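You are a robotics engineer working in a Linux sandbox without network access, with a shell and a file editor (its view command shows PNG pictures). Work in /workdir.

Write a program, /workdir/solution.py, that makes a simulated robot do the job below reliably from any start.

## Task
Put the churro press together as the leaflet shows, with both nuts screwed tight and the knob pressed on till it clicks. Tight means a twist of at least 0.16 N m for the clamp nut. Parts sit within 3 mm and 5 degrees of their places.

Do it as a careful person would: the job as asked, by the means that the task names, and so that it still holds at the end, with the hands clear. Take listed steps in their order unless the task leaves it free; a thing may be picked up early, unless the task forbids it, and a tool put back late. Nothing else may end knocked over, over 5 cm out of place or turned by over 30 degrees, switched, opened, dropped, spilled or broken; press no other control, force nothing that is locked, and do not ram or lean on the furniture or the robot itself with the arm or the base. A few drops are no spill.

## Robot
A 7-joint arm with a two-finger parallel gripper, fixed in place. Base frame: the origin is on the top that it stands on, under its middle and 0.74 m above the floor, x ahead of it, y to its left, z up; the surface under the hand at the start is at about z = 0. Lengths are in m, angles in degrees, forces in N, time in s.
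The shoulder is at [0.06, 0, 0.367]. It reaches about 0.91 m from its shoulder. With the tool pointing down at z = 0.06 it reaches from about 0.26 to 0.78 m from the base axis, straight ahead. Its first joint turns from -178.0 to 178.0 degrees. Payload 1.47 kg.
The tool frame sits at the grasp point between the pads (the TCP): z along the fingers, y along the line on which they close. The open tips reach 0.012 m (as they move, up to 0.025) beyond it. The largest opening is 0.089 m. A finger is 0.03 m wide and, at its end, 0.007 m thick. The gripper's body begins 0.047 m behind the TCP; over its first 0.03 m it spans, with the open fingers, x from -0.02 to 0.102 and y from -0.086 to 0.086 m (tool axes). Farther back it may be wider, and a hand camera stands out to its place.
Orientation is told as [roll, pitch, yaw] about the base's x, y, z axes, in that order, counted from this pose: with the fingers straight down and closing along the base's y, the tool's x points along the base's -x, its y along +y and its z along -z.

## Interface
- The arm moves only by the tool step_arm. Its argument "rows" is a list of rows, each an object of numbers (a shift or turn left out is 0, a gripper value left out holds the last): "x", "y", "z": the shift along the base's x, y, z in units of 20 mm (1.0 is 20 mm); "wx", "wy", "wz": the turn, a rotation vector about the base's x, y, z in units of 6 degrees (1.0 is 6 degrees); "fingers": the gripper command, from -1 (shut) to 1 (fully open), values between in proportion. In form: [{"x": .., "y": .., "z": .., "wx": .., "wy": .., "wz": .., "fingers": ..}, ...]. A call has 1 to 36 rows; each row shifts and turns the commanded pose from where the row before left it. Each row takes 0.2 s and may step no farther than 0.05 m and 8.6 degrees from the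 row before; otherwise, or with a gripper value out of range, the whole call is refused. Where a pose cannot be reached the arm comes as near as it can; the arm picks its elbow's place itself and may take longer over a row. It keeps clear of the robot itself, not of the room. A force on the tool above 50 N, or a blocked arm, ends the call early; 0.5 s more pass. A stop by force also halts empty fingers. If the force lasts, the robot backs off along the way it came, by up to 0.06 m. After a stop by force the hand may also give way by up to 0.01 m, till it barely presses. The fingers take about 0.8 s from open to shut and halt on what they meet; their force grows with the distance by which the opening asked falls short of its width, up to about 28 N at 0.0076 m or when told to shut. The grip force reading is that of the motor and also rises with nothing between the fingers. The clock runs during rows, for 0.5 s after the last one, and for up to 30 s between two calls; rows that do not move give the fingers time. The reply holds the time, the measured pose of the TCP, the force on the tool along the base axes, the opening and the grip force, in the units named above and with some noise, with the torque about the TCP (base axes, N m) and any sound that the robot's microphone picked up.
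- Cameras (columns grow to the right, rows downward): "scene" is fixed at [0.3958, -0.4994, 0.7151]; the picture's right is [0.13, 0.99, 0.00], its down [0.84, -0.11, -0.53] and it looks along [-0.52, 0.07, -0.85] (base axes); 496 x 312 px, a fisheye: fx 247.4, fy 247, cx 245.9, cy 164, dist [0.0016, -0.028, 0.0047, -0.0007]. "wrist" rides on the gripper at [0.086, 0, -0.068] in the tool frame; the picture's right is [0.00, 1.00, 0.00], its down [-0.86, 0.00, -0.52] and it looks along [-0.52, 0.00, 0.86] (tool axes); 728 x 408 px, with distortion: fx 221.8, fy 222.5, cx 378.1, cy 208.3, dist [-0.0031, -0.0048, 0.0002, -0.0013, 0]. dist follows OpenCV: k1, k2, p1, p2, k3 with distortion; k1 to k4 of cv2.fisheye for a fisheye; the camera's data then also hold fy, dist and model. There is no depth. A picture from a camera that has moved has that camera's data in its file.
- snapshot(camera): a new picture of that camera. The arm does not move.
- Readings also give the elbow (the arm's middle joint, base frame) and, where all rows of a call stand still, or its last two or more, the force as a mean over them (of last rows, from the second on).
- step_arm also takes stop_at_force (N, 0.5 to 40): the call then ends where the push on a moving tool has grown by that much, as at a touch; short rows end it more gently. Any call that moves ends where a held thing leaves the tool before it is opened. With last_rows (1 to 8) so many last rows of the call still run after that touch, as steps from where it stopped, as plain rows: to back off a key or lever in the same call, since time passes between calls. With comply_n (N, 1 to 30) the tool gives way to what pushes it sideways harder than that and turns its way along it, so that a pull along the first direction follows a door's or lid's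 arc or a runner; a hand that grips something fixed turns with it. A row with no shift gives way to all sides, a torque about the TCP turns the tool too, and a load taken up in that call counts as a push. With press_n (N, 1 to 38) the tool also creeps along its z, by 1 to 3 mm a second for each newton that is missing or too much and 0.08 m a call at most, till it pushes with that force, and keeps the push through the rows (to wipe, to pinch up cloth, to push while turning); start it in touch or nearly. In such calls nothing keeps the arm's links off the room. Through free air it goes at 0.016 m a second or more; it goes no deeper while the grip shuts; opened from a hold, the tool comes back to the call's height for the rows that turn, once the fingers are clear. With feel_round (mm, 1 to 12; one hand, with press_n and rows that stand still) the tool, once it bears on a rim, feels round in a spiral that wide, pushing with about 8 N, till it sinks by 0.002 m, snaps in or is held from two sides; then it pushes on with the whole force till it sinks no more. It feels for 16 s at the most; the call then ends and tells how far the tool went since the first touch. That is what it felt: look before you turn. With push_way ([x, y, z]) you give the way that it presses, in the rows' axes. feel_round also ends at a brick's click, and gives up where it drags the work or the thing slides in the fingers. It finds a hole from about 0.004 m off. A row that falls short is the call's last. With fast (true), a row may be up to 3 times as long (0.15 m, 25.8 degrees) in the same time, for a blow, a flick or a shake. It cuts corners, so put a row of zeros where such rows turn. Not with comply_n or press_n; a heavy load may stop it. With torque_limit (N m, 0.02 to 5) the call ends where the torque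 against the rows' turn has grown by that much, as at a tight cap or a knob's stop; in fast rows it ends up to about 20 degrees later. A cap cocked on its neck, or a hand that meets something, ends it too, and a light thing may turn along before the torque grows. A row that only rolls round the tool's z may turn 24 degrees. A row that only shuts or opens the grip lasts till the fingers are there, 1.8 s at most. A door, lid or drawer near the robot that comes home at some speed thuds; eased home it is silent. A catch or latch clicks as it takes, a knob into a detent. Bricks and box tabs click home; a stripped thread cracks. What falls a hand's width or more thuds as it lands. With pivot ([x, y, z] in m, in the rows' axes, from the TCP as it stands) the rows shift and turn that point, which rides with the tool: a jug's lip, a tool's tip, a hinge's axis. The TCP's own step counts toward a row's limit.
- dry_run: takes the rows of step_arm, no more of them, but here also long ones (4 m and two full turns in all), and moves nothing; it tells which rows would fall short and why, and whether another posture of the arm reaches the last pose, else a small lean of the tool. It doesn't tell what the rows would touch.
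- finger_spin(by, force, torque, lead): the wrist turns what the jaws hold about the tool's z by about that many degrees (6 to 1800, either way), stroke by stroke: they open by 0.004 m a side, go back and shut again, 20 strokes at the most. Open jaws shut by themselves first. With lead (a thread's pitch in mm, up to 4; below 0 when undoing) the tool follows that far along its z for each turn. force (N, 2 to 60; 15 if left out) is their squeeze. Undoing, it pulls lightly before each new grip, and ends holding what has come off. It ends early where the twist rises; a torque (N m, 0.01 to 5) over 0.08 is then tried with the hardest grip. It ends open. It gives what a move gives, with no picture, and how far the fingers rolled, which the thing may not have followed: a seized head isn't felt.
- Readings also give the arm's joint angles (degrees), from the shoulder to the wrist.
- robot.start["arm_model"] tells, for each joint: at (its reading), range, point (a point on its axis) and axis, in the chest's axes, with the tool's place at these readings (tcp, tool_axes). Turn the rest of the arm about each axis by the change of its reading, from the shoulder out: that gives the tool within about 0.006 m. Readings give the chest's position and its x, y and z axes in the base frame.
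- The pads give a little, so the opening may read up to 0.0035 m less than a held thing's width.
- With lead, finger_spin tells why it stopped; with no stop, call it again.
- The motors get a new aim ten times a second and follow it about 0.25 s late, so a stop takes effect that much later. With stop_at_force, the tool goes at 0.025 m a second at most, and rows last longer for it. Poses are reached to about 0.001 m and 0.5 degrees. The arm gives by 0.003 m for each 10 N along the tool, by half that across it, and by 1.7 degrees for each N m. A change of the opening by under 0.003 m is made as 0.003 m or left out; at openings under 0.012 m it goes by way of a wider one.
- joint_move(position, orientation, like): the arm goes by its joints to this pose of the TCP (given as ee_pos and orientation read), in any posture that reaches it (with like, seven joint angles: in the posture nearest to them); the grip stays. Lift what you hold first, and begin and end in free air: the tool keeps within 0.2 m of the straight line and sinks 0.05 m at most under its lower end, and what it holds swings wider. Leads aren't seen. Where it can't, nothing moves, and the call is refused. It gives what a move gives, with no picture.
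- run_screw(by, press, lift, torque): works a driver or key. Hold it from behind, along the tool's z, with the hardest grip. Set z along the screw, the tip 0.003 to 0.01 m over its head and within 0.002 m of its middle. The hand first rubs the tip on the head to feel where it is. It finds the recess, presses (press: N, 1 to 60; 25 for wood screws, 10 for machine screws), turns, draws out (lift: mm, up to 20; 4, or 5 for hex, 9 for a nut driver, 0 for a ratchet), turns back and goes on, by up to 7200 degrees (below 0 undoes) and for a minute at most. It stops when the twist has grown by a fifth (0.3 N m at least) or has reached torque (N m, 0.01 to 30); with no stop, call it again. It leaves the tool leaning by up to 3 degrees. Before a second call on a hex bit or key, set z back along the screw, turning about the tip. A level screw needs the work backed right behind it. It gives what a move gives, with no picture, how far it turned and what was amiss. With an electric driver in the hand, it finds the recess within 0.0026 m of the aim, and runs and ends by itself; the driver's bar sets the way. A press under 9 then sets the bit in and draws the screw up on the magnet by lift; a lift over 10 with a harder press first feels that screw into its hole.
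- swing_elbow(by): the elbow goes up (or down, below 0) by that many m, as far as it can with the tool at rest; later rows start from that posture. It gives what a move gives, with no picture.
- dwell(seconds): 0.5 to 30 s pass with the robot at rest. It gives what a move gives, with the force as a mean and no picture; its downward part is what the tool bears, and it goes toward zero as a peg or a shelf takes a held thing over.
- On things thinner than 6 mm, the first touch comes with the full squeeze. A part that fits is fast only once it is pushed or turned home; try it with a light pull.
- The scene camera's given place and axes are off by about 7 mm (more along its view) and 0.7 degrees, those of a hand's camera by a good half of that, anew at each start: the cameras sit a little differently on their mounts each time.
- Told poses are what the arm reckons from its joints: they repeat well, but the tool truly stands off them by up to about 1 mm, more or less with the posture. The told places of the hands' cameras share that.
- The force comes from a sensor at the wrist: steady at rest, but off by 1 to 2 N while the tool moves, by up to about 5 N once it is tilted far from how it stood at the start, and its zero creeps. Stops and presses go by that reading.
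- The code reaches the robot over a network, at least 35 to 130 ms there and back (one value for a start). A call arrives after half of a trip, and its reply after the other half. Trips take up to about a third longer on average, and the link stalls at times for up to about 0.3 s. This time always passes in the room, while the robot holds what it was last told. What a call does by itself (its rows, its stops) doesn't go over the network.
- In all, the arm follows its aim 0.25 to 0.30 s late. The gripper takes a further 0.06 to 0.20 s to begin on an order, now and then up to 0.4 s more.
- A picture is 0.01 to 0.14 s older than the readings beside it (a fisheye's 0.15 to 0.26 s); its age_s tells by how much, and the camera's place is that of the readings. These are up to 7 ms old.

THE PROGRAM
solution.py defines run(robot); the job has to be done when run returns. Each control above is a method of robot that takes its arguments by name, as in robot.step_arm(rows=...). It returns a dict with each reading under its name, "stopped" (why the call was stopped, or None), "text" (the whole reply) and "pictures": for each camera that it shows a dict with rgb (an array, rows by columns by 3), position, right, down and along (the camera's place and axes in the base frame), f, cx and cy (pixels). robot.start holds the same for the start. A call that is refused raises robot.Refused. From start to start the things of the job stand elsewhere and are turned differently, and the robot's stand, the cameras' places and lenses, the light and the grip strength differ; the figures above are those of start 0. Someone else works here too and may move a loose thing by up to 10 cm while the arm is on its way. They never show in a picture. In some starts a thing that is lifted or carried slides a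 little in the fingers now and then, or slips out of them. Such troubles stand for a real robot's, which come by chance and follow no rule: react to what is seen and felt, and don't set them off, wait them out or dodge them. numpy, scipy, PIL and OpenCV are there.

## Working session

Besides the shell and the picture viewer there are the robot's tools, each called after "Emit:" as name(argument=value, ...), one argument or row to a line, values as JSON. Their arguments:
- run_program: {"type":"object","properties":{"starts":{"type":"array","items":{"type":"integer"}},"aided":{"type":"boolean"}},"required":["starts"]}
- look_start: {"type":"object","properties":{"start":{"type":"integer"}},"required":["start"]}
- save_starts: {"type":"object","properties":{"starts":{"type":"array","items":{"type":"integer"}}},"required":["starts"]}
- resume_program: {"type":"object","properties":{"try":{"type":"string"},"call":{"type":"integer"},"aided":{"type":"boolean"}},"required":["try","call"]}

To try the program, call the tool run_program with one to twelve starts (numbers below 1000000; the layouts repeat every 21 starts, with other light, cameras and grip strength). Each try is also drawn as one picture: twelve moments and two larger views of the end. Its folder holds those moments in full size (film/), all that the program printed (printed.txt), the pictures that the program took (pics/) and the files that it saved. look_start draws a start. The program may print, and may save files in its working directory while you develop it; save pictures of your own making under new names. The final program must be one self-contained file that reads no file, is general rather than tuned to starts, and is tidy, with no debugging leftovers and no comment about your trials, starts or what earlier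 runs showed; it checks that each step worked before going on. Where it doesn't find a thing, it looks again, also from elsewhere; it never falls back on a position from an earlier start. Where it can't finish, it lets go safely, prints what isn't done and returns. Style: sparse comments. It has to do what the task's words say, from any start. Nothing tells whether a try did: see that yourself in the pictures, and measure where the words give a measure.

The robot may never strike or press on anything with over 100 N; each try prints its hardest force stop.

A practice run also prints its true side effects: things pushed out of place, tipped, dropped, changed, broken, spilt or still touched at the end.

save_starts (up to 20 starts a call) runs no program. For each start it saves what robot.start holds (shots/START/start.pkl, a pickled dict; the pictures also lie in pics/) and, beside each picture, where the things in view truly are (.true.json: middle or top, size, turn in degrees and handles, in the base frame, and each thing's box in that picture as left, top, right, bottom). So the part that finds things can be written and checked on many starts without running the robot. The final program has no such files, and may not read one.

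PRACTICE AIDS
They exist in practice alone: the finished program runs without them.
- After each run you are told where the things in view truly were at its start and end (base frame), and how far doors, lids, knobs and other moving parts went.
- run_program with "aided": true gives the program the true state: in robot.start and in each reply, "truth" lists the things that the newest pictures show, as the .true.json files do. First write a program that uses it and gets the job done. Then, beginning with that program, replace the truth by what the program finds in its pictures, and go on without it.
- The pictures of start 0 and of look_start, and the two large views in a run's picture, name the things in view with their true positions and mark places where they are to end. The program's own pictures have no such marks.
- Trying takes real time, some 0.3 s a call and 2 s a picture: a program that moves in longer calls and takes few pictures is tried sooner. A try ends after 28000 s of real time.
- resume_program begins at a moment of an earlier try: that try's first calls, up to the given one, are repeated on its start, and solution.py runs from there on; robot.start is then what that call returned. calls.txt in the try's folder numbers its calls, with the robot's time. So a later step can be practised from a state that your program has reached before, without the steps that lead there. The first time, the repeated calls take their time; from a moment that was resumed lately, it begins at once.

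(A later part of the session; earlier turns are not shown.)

Emit:
run_program(
  starts=[335,356,377,398,419,350,371,341],
  aided=true,
)

```text
start 335: the program ran to its end; ended at 270 s after 143 calls; force stops 0; side effects: none; picture: runs/061_start335/film.png
truly, at the start (base frame, m): press stand middle [0.289, -0.179, 0.122], turned -86.0 degrees; drip pan middle [0.305, 0.025, 0.009], turned -66.0 degrees; bridge plate middle [0.173, 0.049, 0.006], turned -105.0 degrees; nozzle holder middle [0.171, 0.262, 0.022], turned 21.0 degrees; star nozzle middle [0.322, 0.17, 0.019], turned 127.0 degrees; seal ring middle [0.397, 0.261, 0.004], turned -83.0 degrees; dough barrel middle [0.447, -0.061, 0.055], turned 172.0 degrees; dough plunger middle [0.41, -0.206, 0.076], turned -163.0 degrees; guide bar middle [0.187, -0.518, 0.007], turned -81.0 degrees; stop collar middle [0.264, -0.385, 0.006], turned 46.0 degrees; clamp nut middle [0.409, 0.184, 0.008], turned 167.0 degrees; clamp nut middle [0.127, -0.258, 0.008], turned -3.0 degrees; palm knob middle [0.04, -0.293, 0.017], turned 15.0 degrees; nozzle rest middle [0.405, 0.04, 0.016], turned 90.0 degrees; churro press leaflet middle [0.597, 0.083, 0.133], turned -90.0 degrees
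truly, at the end (base frame, m): press stand middle [0.289, -0.179, 0.122], turned -86.0 degrees; drip pan middle [0.29, -0.179, 0.024], turned -86.0 degrees; bridge plate middle [0.289, -0.178, 0.081], turned -86.0 degrees; nozzle holder middle [0.171, 0.262, 0.022], turned 21.0 degrees; star nozzle middle [0.322, 0.17, 0.019], turned 127.0 degrees; seal ring middle [0.397, 0.261, 0.004], turned -83.0 degrees; dough barrel middle [0.447, -0.061, 0.055], turned 172.0 degrees; dough plunger middle [0.41, -0.206, 0.076], turned -163.0 degrees; guide bar middle [0.187, -0.518, 0.007], turned -81.0 degrees; stop collar middle [0.264, -0.385, 0.006], turned 46.0 degrees; clamp nut middle [0.409, 0.184, 0.008], turned 167.0 degrees; clamp nut middle [0.127, -0.258, 0.008], turned -3.0 degrees; palm knob middle [0.04, -0.293, 0.017], turned 15.0 degrees
Setback with the pan: the part slipped out of the fingers.
The churro press is put together.

start 356: the program ran to its end; ended at 271 s after 144 calls; force stops 0; side effects: none; picture: runs/061_start356/film.png
truly, at the start (base frame, m): press stand middle [0.289, -0.179, 0.122], turned -86.0 degrees; drip pan middle [0.305, 0.025, 0.009], turned -66.0 degrees; bridge plate middle [0.173, 0.049, 0.006], turned -105.0 degrees; nozzle holder middle [0.171, 0.262, 0.022], turned 21.0 degrees; star nozzle middle [0.322, 0.17, 0.019], turned 127.0 degrees; seal ring middle [0.397, 0.261, 0.004], turned -83.0 degrees; dough barrel middle [0.447, -0.061, 0.055], turned 172.0 degrees; dough plunger middle [0.41, -0.206, 0.076], turned -163.0 degrees; guide bar middle [0.187, -0.518, 0.007], turned -81.0 degrees; stop collar middle [0.264, -0.385, 0.006], turned 46.0 degrees; clamp nut middle [0.409,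 0.184, 0.008], turned 167.0 degrees; clamp nut middle [0.127, -0.258, 0.008], turned -3.0 degrees; palm knob middle [0.04, -0.293, 0.017], turned 15.0 degrees; nozzle rest middle [0.405, 0.04, 0.016], turned 90.0 degrees; churro press leaflet middle [0.597, 0.083, 0.133], turned -90.0 degrees
truly, at the end (base frame, m): press stand middle [0.289, -0.179, 0.122], turned -86.0 degrees; drip pan middle [0.288, -0.18, 0.024], turned -86.0 degrees; bridge plate middle [0.289, -0.179, 0.081], turned -87.0 degrees; nozzle holder middle [0.171, 0.262, 0.022], turned 21.0 degrees; star nozzle middle [0.322, 0.17, 0.019], turned 127.0 degrees; seal ring middle [0.397, 0.261, 0.004], turned -83.0 degrees; dough barrel middle [0.447, -0.061, 0.055], turned 172.0 degrees; dough plunger middle [0.41, -0.206, 0.076], turned -163.0 degrees; guide bar middle [0.187, -0.518, 0.007], turned -81.0 degrees; stop collar middle [0.264, -0.385, 0.006], turned 46.0 degrees; clamp nut middle [0.409, 0.184, 0.008], turned 167.0 degrees; clamp nut middle [0.127, -0.258, 0.008], turned -3.0 degrees; palm knob middle [0.04, -0.293, 0.017], turned 15.0 degrees
The churro press is put together.

start 377: the program ran to its end; ended at 265 s after 140 calls; force stops 0; side effects: none; picture: runs/061_start377/film.png
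truly, at the start (base frame, m): press stand middle [0.289, -0.179, 0.122], turned -86.0 degrees; drip pan middle [0.305, 0.025, 0.009], turned -66.0 degrees; bridge plate middle [0.173, 0.049, 0.006], turned -105.0 degrees; nozzle holder middle [0.171, 0.262, 0.022], turned 21.0 degrees; star nozzle middle [0.322, 0.17, 0.019], turned 127.0 degrees; seal ring middle [0.397, 0.261, 0.004], turned -83.0 degrees; dough barrel middle [0.447, -0.061, 0.055], turned 172.0 degrees; dough plunger middle [0.41, -0.206, 0.076], turned -163.0 degrees; guide bar middle [0.187, -0.518, 0.007], turned -81.0 degrees; stop collar middle [0.264, -0.385, 0.006], turned 46.0 degrees; clamp nut middle [0.409, 0.184, 0.008], turned 167.0 degrees; palm knob middle [0.04, -0.293, 0.017], turned 15.0 degrees; nozzle rest middle [0.405, 0.04, 0.016], turned 90.0 degrees; churro press leaflet middle [0.597, 0.083, 0.133], turned -90.0 degrees
truly, at the end (base frame, m): press stand middle [0.289, -0.179, 0.122], turned -86.0 degrees; drip pan middle [0.289, -0.179, 0.024], turned -86.0 degrees; bridge plate middle [0.289, -0.179, 0.081], turned -86.0 degrees; nozzle holder middle [0.171, 0.262, 0.022], turned 21.0 degrees; star nozzle middle [0.322, 0.17, 0.019], turned 127.0 degrees; seal ring middle [0.397, 0.261, 0.004], turned -83.0 degrees; dough barrel middle [0.447, -0.061, 0.055], turned 172.0 degrees; dough plunger middle [0.41, -0.206, 0.076], turned -163.0 degrees; guide bar middle [0.187, -0.518, 0.007], turned -81.0 degrees; stop collar middle [0.264, -0.385, 0.006], turned 46.0 degrees; clamp nut middle [0.409, 0.184, 0.008], turned 167.0 degrees; clamp nut middle [0.127, -0.258, 0.008], turned -3.0 degrees; palm knob middle [0.04, -0.293, 0.017], turned 15.0 degrees
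The churro press is put together.

start 398: the program ran to its end; ended at 366 s after 209 calls; force stops 0; side effects: none; picture: runs/061_start398/film.png
truly, at the start (base frame, m): press stand middle [0.289, -0.179, 0.122], turned -86.0 degrees; drip pan middle [0.305, 0.025, 0.009], turned -66.0 degrees; bridge plate middle [0.173, 0.049, 0.006], turned -105.0 degrees; nozzle holder middle [0.171, 0.262, 0.022], turned 21.0 degrees; star nozzle middle [0.322, 0.17, 0.019], turned 127.0 degrees; seal ring middle [0.397, 0.261, 0.004], turned -83.0 degrees; dough barrel middle [0.447, -0.061, 0.055], turned 172.0 degrees; dough plunger middle [0.41, -0.206, 0.076], turned -163.0 degrees; guide bar middle [0.187, -0.518, 0.007], turned -81.0 degrees; stop collar middle [0.264, -0.385, 0.006], turned 46.0 degrees; clamp nut middle [0.409, 0.184, 0.008], turned 167.0 degrees; clamp nut middle [0.127, -0.258, 0.008], turned -3.0 degrees; palm knob middle [0.04, -0.293, 0.017], turned 15.0 degrees
truly, at the end (base frame, m): press stand middle [0.289, -0.179, 0.122], turned -86.0 degrees; drip pan middle [0.289, -0.179, 0.024], turned 93.0 degrees; bridge plate middle [0.29, -0.179, 0.081], turned 94.0 degrees; nozzle holder middle [0.171, 0.262, 0.022], turned 21.0 degrees; star nozzle middle [0.322, 0.17, 0.019], turned 127.0 degrees; seal ring middle [0.397, 0.261, 0.004], turned -83.0 degrees; dough barrel middle [0.447, -0.061, 0.055], turned 172.0 degrees; dough plunger middle [0.41, -0.206, 0.076], turned -163.0 degrees; guide bar middle [0.187, -0.518, 0.007], turned -81.0 degrees; stop collar middle [0.264, -0.385, 0.006], turned 46.0 degrees; clamp nut middle [0.409, 0.184, 0.008], turned 167.0 degrees; clamp nut middle [0.127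, -0.258, 0.008], turned -3.0 degrees; palm knob middle [0.04, -0.293, 0.017], turned 15.0 degrees
Setback with the pan: the part slipped out of the fingers.
Setback with the pan: the part slipped out of the fingers.
Setback with the plate: the part slipped out of the fingers.
The churro press is put together.

start 419: the program ran to its end; ended at 270 s after 141 calls; force stops 0; side effects: none; picture: runs/061_start419/film.png
truly, at the start (base frame, m): press stand middle [0.289, -0.179, 0.122], turned -86.0 degrees; drip pan middle [0.305, 0.025, 0.009], turned -66.0 degrees; bridge plate middle [0.173, 0.049, 0.006], turned -105.0 degrees; nozzle holder middle [0.171, 0.262, 0.022], turned 21.0 degrees; star nozzle middle [0.322, 0.17, 0.019], turned 127.0 degrees; seal ring middle [0.397, 0.261, 0.004], turned -83.0 degrees; dough barrel middle [0.447, -0.061, 0.055], turned 172.0 degrees; dough plunger middle [0.41, -0.206, 0.076], turned -163.0 degrees; guide bar middle [0.187, -0.518, 0.007], turned -81.0 degrees; stop collar middle [0.264, -0.385, 0.006], turned 46.0 degrees; clamp nut middle [0.409, 0.184, 0.008], turned 167.0 degrees; clamp nut middle [0.127, -0.258, 0.008], turned -3.0 degrees; palm knob middle [0.04, -0.293, 0.017], turned 15.0 degrees; churro press leaflet middle [0.597, 0.083, 0.133], turned -90.0 degrees; nozzle rest middle [0.405, 0.04, 0.016], turned 90.0 degrees
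truly, at the end (base frame, m): press stand middle [0.289, -0.179, 0.122], turned -86.0 degrees; drip pan middle [0.289, -0.179, 0.024], turned -86.0 degrees; bridge plate middle [0.289, -0.179, 0.081], turned -86.0 degrees; nozzle holder middle [0.171, 0.262, 0.022], turned 21.0 degrees; star nozzle middle [0.322, 0.17, 0.019], turned 127.0 degrees; seal ring middle [0.397, 0.261, 0.004], turned -83.0 degrees; dough barrel middle [0.447, -0.061, 0.055], turned 172.0 degrees; dough plunger middle [0.41, -0.206, 0.076], turned -163.0 degrees; guide bar middle [0.187, -0.518, 0.007], turned -81.0 degrees; stop collar middle [0.264, -0.385, 0.006], turned 46.0 degrees; clamp nut middle [0.409, 0.184, 0.008], turned 167.0 degrees; clamp nut middle [0.127, -0.258, 0.008], turned -3.0 degrees; palm knob middle [0.04, -0.293, 0.017], turned 15.0 degrees
The churro press is put together.

start 350: the program ran to its end; ended at 214 s after 113 calls; force stops 0; side effects: none; picture: runs/061_start350/film.png
truly, at the start (base frame, m): press stand middle [0.267, -0.135, 0.122], turned -97.0 degrees; drip pan middle [0.335, 0.064, 0.009], turned 96.0 degrees; bridge plate middle [0.199, 0.141, 0.006], turned -90.0 degrees; nozzle holder middle [0.296, 0.172, 0.022], turned -78.0 degrees; star nozzle middle [0.2, 0.288, 0.019], turned -138.0 degrees; seal ring middle [0.333, 0.271, 0.004], turned -47.0 degrees; dough barrel middle [0.188, -0.402, 0.055], turned 49.0 degrees; dough plunger middle [0.278, -0.434, 0.076], turned -180.0 degrees; guide bar middle [0.067, -0.336, 0.007], turned -71.0 degrees; stop collar middle [0.439, -0.144, 0.006], turned -85.0 degrees; clamp nut middle [0.315, 0.368, 0.008], turned -167.0 degrees; clamp nut middle [0.369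, -0.297, 0.008], turned -32.0 degrees; palm knob middle [0.436, -0.369, 0.017], turned -125.0 degrees
truly, at the end (base frame, m): press stand middle [0.267, -0.135, 0.122], turned -97.0 degrees; drip pan middle [0.267, -0.135, 0.024], turned -97.0 degrees; bridge plate middle [0.267, -0.134, 0.081], turned 83.0 degrees; nozzle holder middle [0.296, 0.172, 0.022], turned -78.0 degrees; star nozzle middle [0.2, 0.288, 0.019], turned -138.0 degrees; seal ring middle [0.333, 0.271, 0.004], turned -47.0 degrees; dough barrel middle [0.188, -0.402, 0.055], turned 49.0 degrees; dough plunger middle [0.278, -0.434, 0.076], turned -180.0 degrees; guide bar middle [0.067, -0.336, 0.007], turned -71.0 degrees; stop collar middle [0.439, -0.144, 0.006], turned -85.0 degrees; clamp nut middle [0.315, 0.368, 0.008], turned -167.0 degrees; clamp nut middle [0.369, -0.297, 0.008], turned -32.0 degrees; palm knob middle [0.436, -0.369, 0.017], turned -125.0 degrees
The churro press is put together.

start 371: the program ran to its end; ended at 205 s after 112 calls; force stops 0; side effects: none; picture: runs/061_start371/film.png
truly, at the start (base frame, m): press stand middle [0.268, -0.135, 0.122], turned -97.0 degrees; drip pan middle [0.335, 0.065, 0.009], turned 96.0 degrees; bridge plate middle [0.199, 0.141, 0.006], turned -90.0 degrees; nozzle holder middle [0.295, 0.172, 0.022], turned -78.0 degrees; star nozzle middle [0.199, 0.288, 0.019], turned -138.0 degrees; seal ring middle [0.333, 0.271, 0.004], turned -47.0 degrees; dough barrel middle [0.189, -0.402, 0.055], turned 49.0 degrees; dough plunger middle [0.278, -0.434, 0.076], turned -180.0 degrees; guide bar middle [0.067, -0.336, 0.007], turned -71.0 degrees; stop collar middle [0.439, -0.144, 0.006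], turned -85.0 degrees; clamp nut middle [0.315, 0.368, 0.008], turned -167.0 degrees; clamp nut middle [0.369, -0.297, 0.008], turned -32.0 degrees; palm knob middle [0.436, -0.369, 0.017], turned -125.0 degrees
truly, at the end (base frame, m): press stand middle [0.268, -0.135, 0.122], turned -97.0 degrees; drip pan middle [0.267, -0.135, 0.024], turned -97.0 degrees; bridge plate middle [0.268, -0.135, 0.081], turned 83.0 degrees; nozzle holder middle [0.295, 0.172, 0.022], turned -78.0 degrees; star nozzle middle [0.199, 0.288, 0.019], turned -138.0 degrees; seal ring middle [0.333, 0.271, 0.004], turned -47.0 degrees; dough barrel middle [0.189, -0.402, 0.055], turned 49.0 degrees; dough plunger middle [0.278, -0.434, 0.076], turned -180.0 degrees; guide bar middle [0.067, -0.336, 0.007], turned -71.0 degrees; stop collar middle [0.439, -0.144, 0.006], turned -85.0 degrees; clamp nut middle [0.315, 0.368, 0.008], turned -167.0 degrees; clamp nut middle [0.369, -0.297, 0.008], turned -32.0 degrees; palm knob middle [0.436, -0.369, 0.017], turned -125.0 degrees
The churro press is put together.

start 341: the program ran to its end; ended at 286 s after 160 calls; force stops 0; side effects: none; picture: runs/061_start341/film.png
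truly, at the start (base frame, m): press stand middle [0.305, -0.16, 0.122], turned -90.0 degrees; drip pan middle [0.287, 0.026, 0.009], turned 108.0 degrees; bridge plate middle [0.182, 0.129, 0.006], turned -104.0 degrees; nozzle holder middle [0.397, 0.125, 0.022], turned 163.0 degrees; star nozzle middle [0.45, -0.258, 0.019], turned -144.0 degrees; seal ring middle [0.409, 0.24, 0.004], turned 159.0 degrees; dough barrel middle [0.219, -0.339, 0.055], turned 172.0 degrees; dough plunger middle [0.52, -0.371, 0.076], turned 138.0 degrees; guide bar middle [0.199, -0.519, 0.007], turned 137.0 degrees; stop collar middle [0.326, -0.506, 0.006], turned -151.0 degrees; clamp nut middle [0.341, 0.223, 0.008], turned -86.0 degrees; clamp nut middle [0.416, -0.118, 0.008], turned -149.0 degrees; palm knob middle [0.415, -0.034, 0.017], turned -75.0 degrees; churro press leaflet middle [0.592, 0.04, 0.133], turned -90.0 degrees; nozzle rest middle [0.405, 0.04, 0.016], turned 90.0 degrees
truly, at the end (base frame, m): press stand middle [0.305, -0.16, 0.122], turned -90.0 degrees; drip pan middle [0.304, -0.16, 0.024], turned -90.0 degrees; bridge plate middle [0.304, -0.161, 0.081], turned -90.0 degrees; nozzle holder middle [0.397, 0.125, 0.022], turned 163.0 degrees; star nozzle middle [0.45, -0.258, 0.019], turned -144.0 degrees; seal ring middle [0.409, 0.24, 0.004], turned 159.0 degrees; dough barrel middle [0.219, -0.339, 0.055], turned 172.0 degrees; dough plunger middle [0.52, -0.371, 0.076], turned 138.0 degrees; guide bar middle [0.199, -0.519, 0.007], turned 137.0 degrees; clamp nut middle [0.341, 0.223, 0.008], turned -86.0 degrees; clamp nut middle [0.416, -0.118, 0.008], turned -149.0 degrees; palm knob middle [0.415, -0.034, 0.017], turned -75.0 degrees
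The churro press is put together.
```

```bash
cd /workdir; cat build.sh; wc -l src/*.py; awk 'length>124' src/*.py; grep -n "verify second" -A3 runs/059_start335/log.txt | cut -c1-260
```

```text
#!/bin/bash
cd /workdir
if [ "$1" = final ]; then cat src/[a-z]_*.py > solution.py; else cat src/[a-z]_*.py dev/hook.py "$@" > solution.py; fi
python3 -c "import ast;ast.parse(open('solution.py').read())"
  196 src/a_geom.py
  153 src/b_arm.py
  122 src/c_parts.py
  338 src/d_vision.py
  244 src/e_table.py
  283 src/f_plan.py
  314 src/g_hand.py
  317 src/h_job.py
 1967 total
2309:> verify second nut v281
2310-  fit <287.5 -97.2 232.0 h92.4 t0.0> inhand <-3.4 -3.1 83.1 h-6.0 t179.7> 0.44
2311-< verify False
2312-   #1576 step_ 1 t 3053.9 [0.2837, -0.1005, 0.3148] [-0.2, 0.2, 86.4] F [0.9, 2.2, -0.1] M [-0.31, 0.11, -0.04] op 0.0597 0.0 J [-2, -50, -19, 157, -15, 72, 84] ['stops so far: 3, the hardest at 50 N']
--
2315:> verify second nut v282
2316-  fit <286.9 -102.5 232.0 h92.4 t0.0> inhand <3.6 -0.3 82.0 h39.9 t179.8> 0.27
2317-< verify False
2318-> follow_stand
```

```bash
cd /workdir; cat src/h_job.py
```

```text
# ---------------------------------------------------------------- putting the press together

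Step = namedtuple('Step', 'name entry seat into')  # heights of the part's foot, and what it goes into or onto
STEPS = [Step('pan', 0.02, 0.0155, 'stand'), Step('plate', 0.245, 0.0755, 'stand'),
         Step('holder', 0.0875, 0.073, 'plate'), Step('nozzle', 0.089, 0.063, 'holder'),
         Step('ring', 0.117, 0.1, 'holder'), Step('barrel', 0.117, 0.108, 'holder'),
         Step('plunger', 0.218, 0.108, 'barrel'), Step('bar', 0.26, 0.218, 'plunger'),
         Step('first nut', 0.245, 0.232, 'stand'), Step('second nut', 0.245, 0.232, 'stand'),
         Step('collar', 0.26, 0.232, 'plunger'), Step('knob', 0.26, 0.248, 'plunger')]
NUT_POSTS = {'first nut': -POST, 'second nut': POST}
DROPPED_IN = ('nozzle', 'ring')  # the fingers have no room in the holder
HOLDER_RIM, THREAD_START, KNOB_CATCH = 0.117, 0.2405, 0.25
ON_PIN = {'first nut': THREAD_START, 'second nut': THREAD_START, 'knob': KNOB_CATCH}
SLACK = {'plunger': 0.02, 'knob': 0.005}  # how far short of its goal a part counts as in
LEAST_CONTRAST = {'plunger': 5.5, 'nut': 2.5}
NUT_TORQUE, THREAD_PITCH, THREAD_TURN, SPIN = 0.25, 1.5, 1950, 600
TAPS = [np.zeros(2)] + [reach * np.array([np.cos(angle), np.sin(angle)]) for reach, angles in
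                        ((0.0016, (0, 180, 60, 240, 120, 300)), (0.003, (0, 180, 45, 225, 135, 315, 90, 270)))
                        for angle in np.radians(angles)]


class Job(Fetcher):
    def place_of(self, step):
        """Where the part belongs, by the stand."""
        return self.stand @ frame([NUT_POSTS.get(step.name, 0), 0, step.seat])

    def aim_of(self, step):
        """Where the part has to enter: by what it goes into, a little towards its place."""
        place = self.place_of(step)
        if step.into != 'stand':
            into = self.table.fitted[step.into][:2, 3]
            place[:2, 3] = into + capped((place[:2, 3] - into) / 2, 0.0006)
        return place

    def turn_for(self, step):
        """How to turn the held part at its place so that the hand has the most room."""
        place, choices = self.place_of(step), []
        obstacles = self.table.wall + all_columns(self.table.things)
        for turn in np.radians(np.arange(0, 360, 180 if shape(step.name).long else 5)):
            hand = place @ flat(0, 0, turn) @ inverse(self.held)
            margin = min(room(raised(hand, up), self.grip.width + self.grip.spare, obstacles)
                         for up in np.arange(0, 0.28 - step.seat, 0.02))
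            if margin > -0.01:
                cramp = max(0, 0.225 - gap(hand, frame(SHOULDER))) / 0.003  # the elbow is at its stop there
                choices.append((discomfort(hand, margin, roll=-75 * (step.name in NUT_POSTS)) + cramp, turn))
        if not choices:
            raise Failed(f'there is no room to put the {step.name} in')
        return min(choices)[1]

    def foot(self):
        return (self.arm.pose @ self.held)[2, 3]

    def hand_at(self, place, foot):
        return frame([*place[:2, 3], foot], place[:3, :3]) @ inverse(self.held)

    def lower(self, place, entry, goal):
        """Lowers the held part at the place, slowly at the entry and the goal, till it meets something."""
        heights = [self.foot()]
        while heights[-1] > goal - 0.003:
            ahead = min(h for h in heights[-1] - np.array([entry, goal]) if h > -0.004)
            heights.append(heights[-1] - np.clip(ahead - 0.002, 0.0008, 0.004))
        self.arm.follow([self.hand_at(place, z) for z in heights[1:]], stop_at_force=2.5)

    def has_slid(self):
        hidden = self.name == 'plunger' and self.foot() < 0.215
        return not hidden and self.check_held()

    def feel_round(self):
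        self.arm.call('step_arm', rows=[{}] * 2, press_n=3, feel_round=3)
        self.arm.aim = self.arm.pose

    def insert(self, place, entry, goal):
        """Brings the part down to the goal height; where it stands on a rim, tries round about."""
        deep_enough = goal + SLACK.get(self.name, min(0.0025, (entry - goal) / 2))
        aim, taps = place, iter(TAPS[1:])
        for attempt in range(len(TAPS) - 1):
            self.lower(aim, entry, goal)
            slid = self.has_slid()
            if self.foot() < deep_enough:
                return
            if not slid and (self.foot() < entry - 0.0025 or attempt % 6 == 4):
                self.feel_round()
                self.has_slid()
            if self.foot() < entry - 0.0025:
                aim = frame((self.arm.pose @ self.held)[:2, 3], place[:3, :3])
            elif not slid:
                aim = shifted(place, self.arm.aim[:3, :2] @ next(taps))
            self.arm.move(raised(self.arm.aim, 0.003), still=1)
            if self.name in NUT_POSTS and self.arm.reading['ft_force'][2] < -4:  # the thread holds it
                return
            self.arm.move(self.hand_at(aim, self.foot()))
        raise Failed(f'the {self.name} does not go in')

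    def put_in(self, step):
        arm, name, turn = self.arm, step.name, flat(0, 0, self.turn_for(step))
        place = self.aim_of(step) @ turn
        self.go(self.hand_at(place, step.entry + 0.025))
        self.check_held()
        arm.move(self.hand_at(place, step.entry + 0.012), 0.004)
        arm.aim = arm.pose
        if name in DROPPED_IN:
            self.lower(place, 1, HOLDER_RIM - apply(inverse(self.held), UP * tip_reach(arm.opening))[2])
        elif name == 'bar':
            self.insert(place, step.entry, POST_TOP + 0.008)
            self.insert(self.place_of(step) @ turn, POST_TOP, step.seat)
        else:
            self.insert(place, step.entry, ON_PIN.get(name, step.seat))
        self.finish(step)

    def finish(self, step):
        if step.name in NUT_POSTS:
            return self.screw_down(step)
        if step.name == 'knob':
            self.press_on()
        self.arm.lift(0.0005)
        if step.name != 'knob':
            off = (self.place_of(step) - self.arm.pose @ self.held)[:2, 3]
            self.ease(capped(off, 0.0005 if step.name in DROPPED_IN else 0.002))
        if step.name == 'barrel':
            self.centre_holder()
        self.let_go()

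    def ease(self, shift):
        return self.arm.move(shifted(self.arm.aim, shift), 0.0006, stop_at_force=2.5)

    def follow_holder(self, view):
        """Notes where the holder has been pushed, with what lies in it."""
        fitted = self.table.fitted
        pose, share = fit([view], HOLDER_LIP, fitted['holder'], [0.0015, 0.0015, 0, 0, 0, 0])
        push = (pose - fitted['holder'])[:2, 3] * (share > 0.3)
        for name in fitted.keys() & {'holder', *DROPPED_IN}:
            fitted[name] = shifted(fitted[name], push)

    def centre_holder(self):
        """Pushes the holder with the barrel towards the stand's middle, so that the plays of the parts do not add up."""
        for _ in range(4):
            self.follow_holder(self.look())
            offs = np.array([(self.stand - self.table.fitted[name])[:2, 3] for name in ('holder', *DROPPED_IN)])
            if np.linalg.norm(offs, axis=1).max() < 0.0017 or not self.ease(capped(offs.mean(axis=0), 0.0009)):
                break

    def is_down(self, step):
        """Whether the nut is seen nearer its seat than the start of the thread."""
        heights = [raised(self.aim_of(step), up) for up in np.arange(-0.002, 0.014, 0.0005)]
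        return best_placed(self.look(), shape(step.name).edges, heights)[2, 3] < (step.seat + THREAD_START) / 2

    def spin(self, by, **options):
        """Turns the nut by strokes; gives how far the fingers rolled."""
        arm = self.arm
        arm.call('finger_spin', by=by, lead=THREAD_PITCH * np.sign(by), **options)
        arm.aim = arm.pose
        if arm.opening < self.grip.width - 0.004:
            arm.brushed, arm.holding = True, arm.grips(shape(self.name).height)  # it may have tipped over in the fingers
            if not arm.holding:
                self.let_go()
            raise Failed(f'the {self.name} came off its post')
        return abs(arm.reading['fingers rolled']) * np.sign(by)

    def screw_down(self, step):
        """Turns the nut till the twist has risen twice running, with the hand set straight in between."""
        arm, turned, stalls = self.arm, 0, 0
        arm.holding = False
        top, travel = arm.pose[:3, 3], max(self.foot() - step.seat, 0.0)
        for _ in range(12):
            rolled = self.spin(SPIN, force=15, torque=NUT_TORQUE)
            turned += rolled
            stalls = stalls + 1 if 'rose to the torque' in arm.reading['text'] else 0
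            cramped = not stalls and rolled < 0.9 * SPIN
            if stalls == 2:
                if turned > THREAD_TURN or self.is_down(step):
                    return
                turned, stalls = max(turned + self.spin(-SPIN, force=25), 0), 0
            self.let_go()
            hand = frame(top - UP * min(turned / 360 * THREAD_PITCH / 1000, travel), about_z(heading(arm.aim)) @ DOWN)
            if cramped:
                self.rise()
                hand = frame(hand[:3, 3], from_polar(*to_polar(hand)[:3])[:3, :3])
                self.go(raised(hand, 0.03))
                self.let_go()
            arm.move(hand, 0.004, stop_at_force=6)
        raise Failed(f'the {step.name} does not screw down')

    def press_on(self):
        touching = self.arm.pose
        for force in (16, 24, 34):
            self.arm.call('step_arm', rows=[{}] * 10, press_n=force)
            self.arm.aim = self.arm.pose
            if self.arm.clicked:
                return
        self.arm.move(touching, 0.002)
        raise Failed('the knob does not click')

    def verify(self, step, view):
        """Whether the part sits at its place; notes exactly where."""
        if step.into == 'holder':
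            self.follow_holder(view)
        part, place, fitted = shape(step.name), self.aim_of(step), self.table.fitted
        edges = ROD_END if step.name == 'plunger' else part.edges
        pose, share = fit([view], edges, best_placed(view, edges, around(place, 0.003)),
                          [0.0015, 0.0015, 0.0005, 0, 0, 0.03 * part.long])
        off = min(gap(pose, place), gap(pose, self.place_of(step)))
        if step.name in DROPPED_IN:  # their edges are hard to tell from the holder's
            there = colour_share(view, part.colour, apply(pose, circle(0.0215, part.height)[:, :3])) > 0.4
        else:
            there = contrast(view, edges, pose) > LEAST_CONTRAST.get(kind(step.name), 3.8)
        if share < 0.3 or off > 0.004 or not there:
            return False
        fitted[step.name] = pose
        if step.name in ('bar', 'collar'):
            guess = best_placed(view, ROD_END, around(frame([*pose[:2, 3], fitted['plunger'][2, 3]]), 0.0016))
            rod, share = fit([view], ROD_END, guess, [0.001, 0.001, 0, 0, 0, 0])
            fitted['plunger'][:2, 3] = (rod if share > 0.5 else pose)[:2, 3]
        return True

    def sits(self, step):
        """Draws back and looks whether the part sits at its place, if need be from a second side."""
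        arm = self.arm
        arm.lift(0.02, 0.007)
        arm.grip(max(arm.opening, 0.06))
        rise = step.seat + 0.06 - self.foot()
        arm.move(raised(arm.aim, rise), 0.02, **({} if rise > 0 else {'stop_at_force': 3}))
        if self.verify(step, self.look()):
            return True
        arm.lift(max(0.0, 0.275 - arm.aim[2, 3]))
        arm.move(arm.aim @ flat(0, 0, -np.sign(arm.reading['joint angles'][6]) * 0.8), still=1)
        return self.verify(step, self.look())

    def regrip(self, step):
        """Closes the fingers anew where a nut or the knob sits on its pin; True if it is there."""
        arm = self.arm
        place = flat(*self.aim_of(step)[:2, 3], heading(arm.aim), (ON_PIN[step.name] + step.seat) / 2)
        hand = place @ hand_for(self.grip._replace(facing=0))
        self.let_go()
        arm.move(raised(hand, max(arm.aim[2, 3] - hand[2, 3], 0.003)), 0.004)
        if arm.move(hand, 0.004, still=1, stop_at_force=4):
            arm.grip(self.grip.width - 0.012)
            if arm.grips(self.grip.width):
                self.held, arm.holding = inverse(hand) @ place, True
                return True
            self.let_go()
        return False

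    def put_away(self):
        """Puts the held part on the table: at a free spot, else straight down; one that sticks in the press stays."""
        arm = self.arm
        arm.aim = arm.pose
        clear = raised(arm.aim, max(0.0, 0.272 - self.foot()))
        if gap(arm.aim, self.stand) > 0.1 or arm.move(clear, 0.005, stop_at_force=6):
            with suppress(Failed):
                self.set_down(lowest=0.3)
            if arm.holding:
                arm.move(raised(arm.aim, -arm.aim[2, 3]), 0.004, stop_at_force=2.5)
        if arm.holding:
            self.let_go()

    def mend(self, step):
        """Gets over a slip or a setback; True if the part then sits at its place."""
        arm = self.arm
        arm.rest(1)
        if arm.holding:
            self.put_away()
        if step.name in self.table.things:
            self.table.doubt(step.name)
            self.follow_stand()
            return False
        if self.name != step.name or gap(arm.pose @ self.held, self.place_of(step)) > 0.01:
            return False
        if step.name in ON_PIN:
            if not self.regrip(step):
                return False
            self.finish(step)
        return self.sits(step)

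    def fit_part(self, step):
        trouble = None
        for _ in range(7):
            try:
                if trouble and self.mend(step):
                    return
                self.take(step.name)
                self.put_in(step)
                if self.sits(step):
                    return
                self.follow_stand()
                if not self.search(step.name):
                    print(f'The {step.name} was felt to go in and lies nowhere else, but is not seen at its place.')
                    self.table.fitted[step.name] = self.aim_of(step)
                    return
                trouble = Failed(f'the {step.name} does not stay at its place')
            except Lost:
                raise
            except Failed as failure:
                trouble = failure
            print(f'Setback with the {step.name}: {trouble}.')
        raise trouble

    def leave(self):
        """Ends with the hand empty and clear of the work."""
        with suppress(Exception):
            if self.arm.holding:
                self.put_away()
        with suppress(Exception):
            self.rise()


def run(robot):
    job, steps = Job(robot), list(STEPS)
    try:
        job.get_bearings()
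        while steps:
            job.fit_part(steps[0])
            del steps[0]
        print('The churro press is put together.')
    except Exception as failure:
        print(f'Stopped: {failure}. Not fitted: {", ".join(step.name for step in steps)}.')
    job.leave()
```

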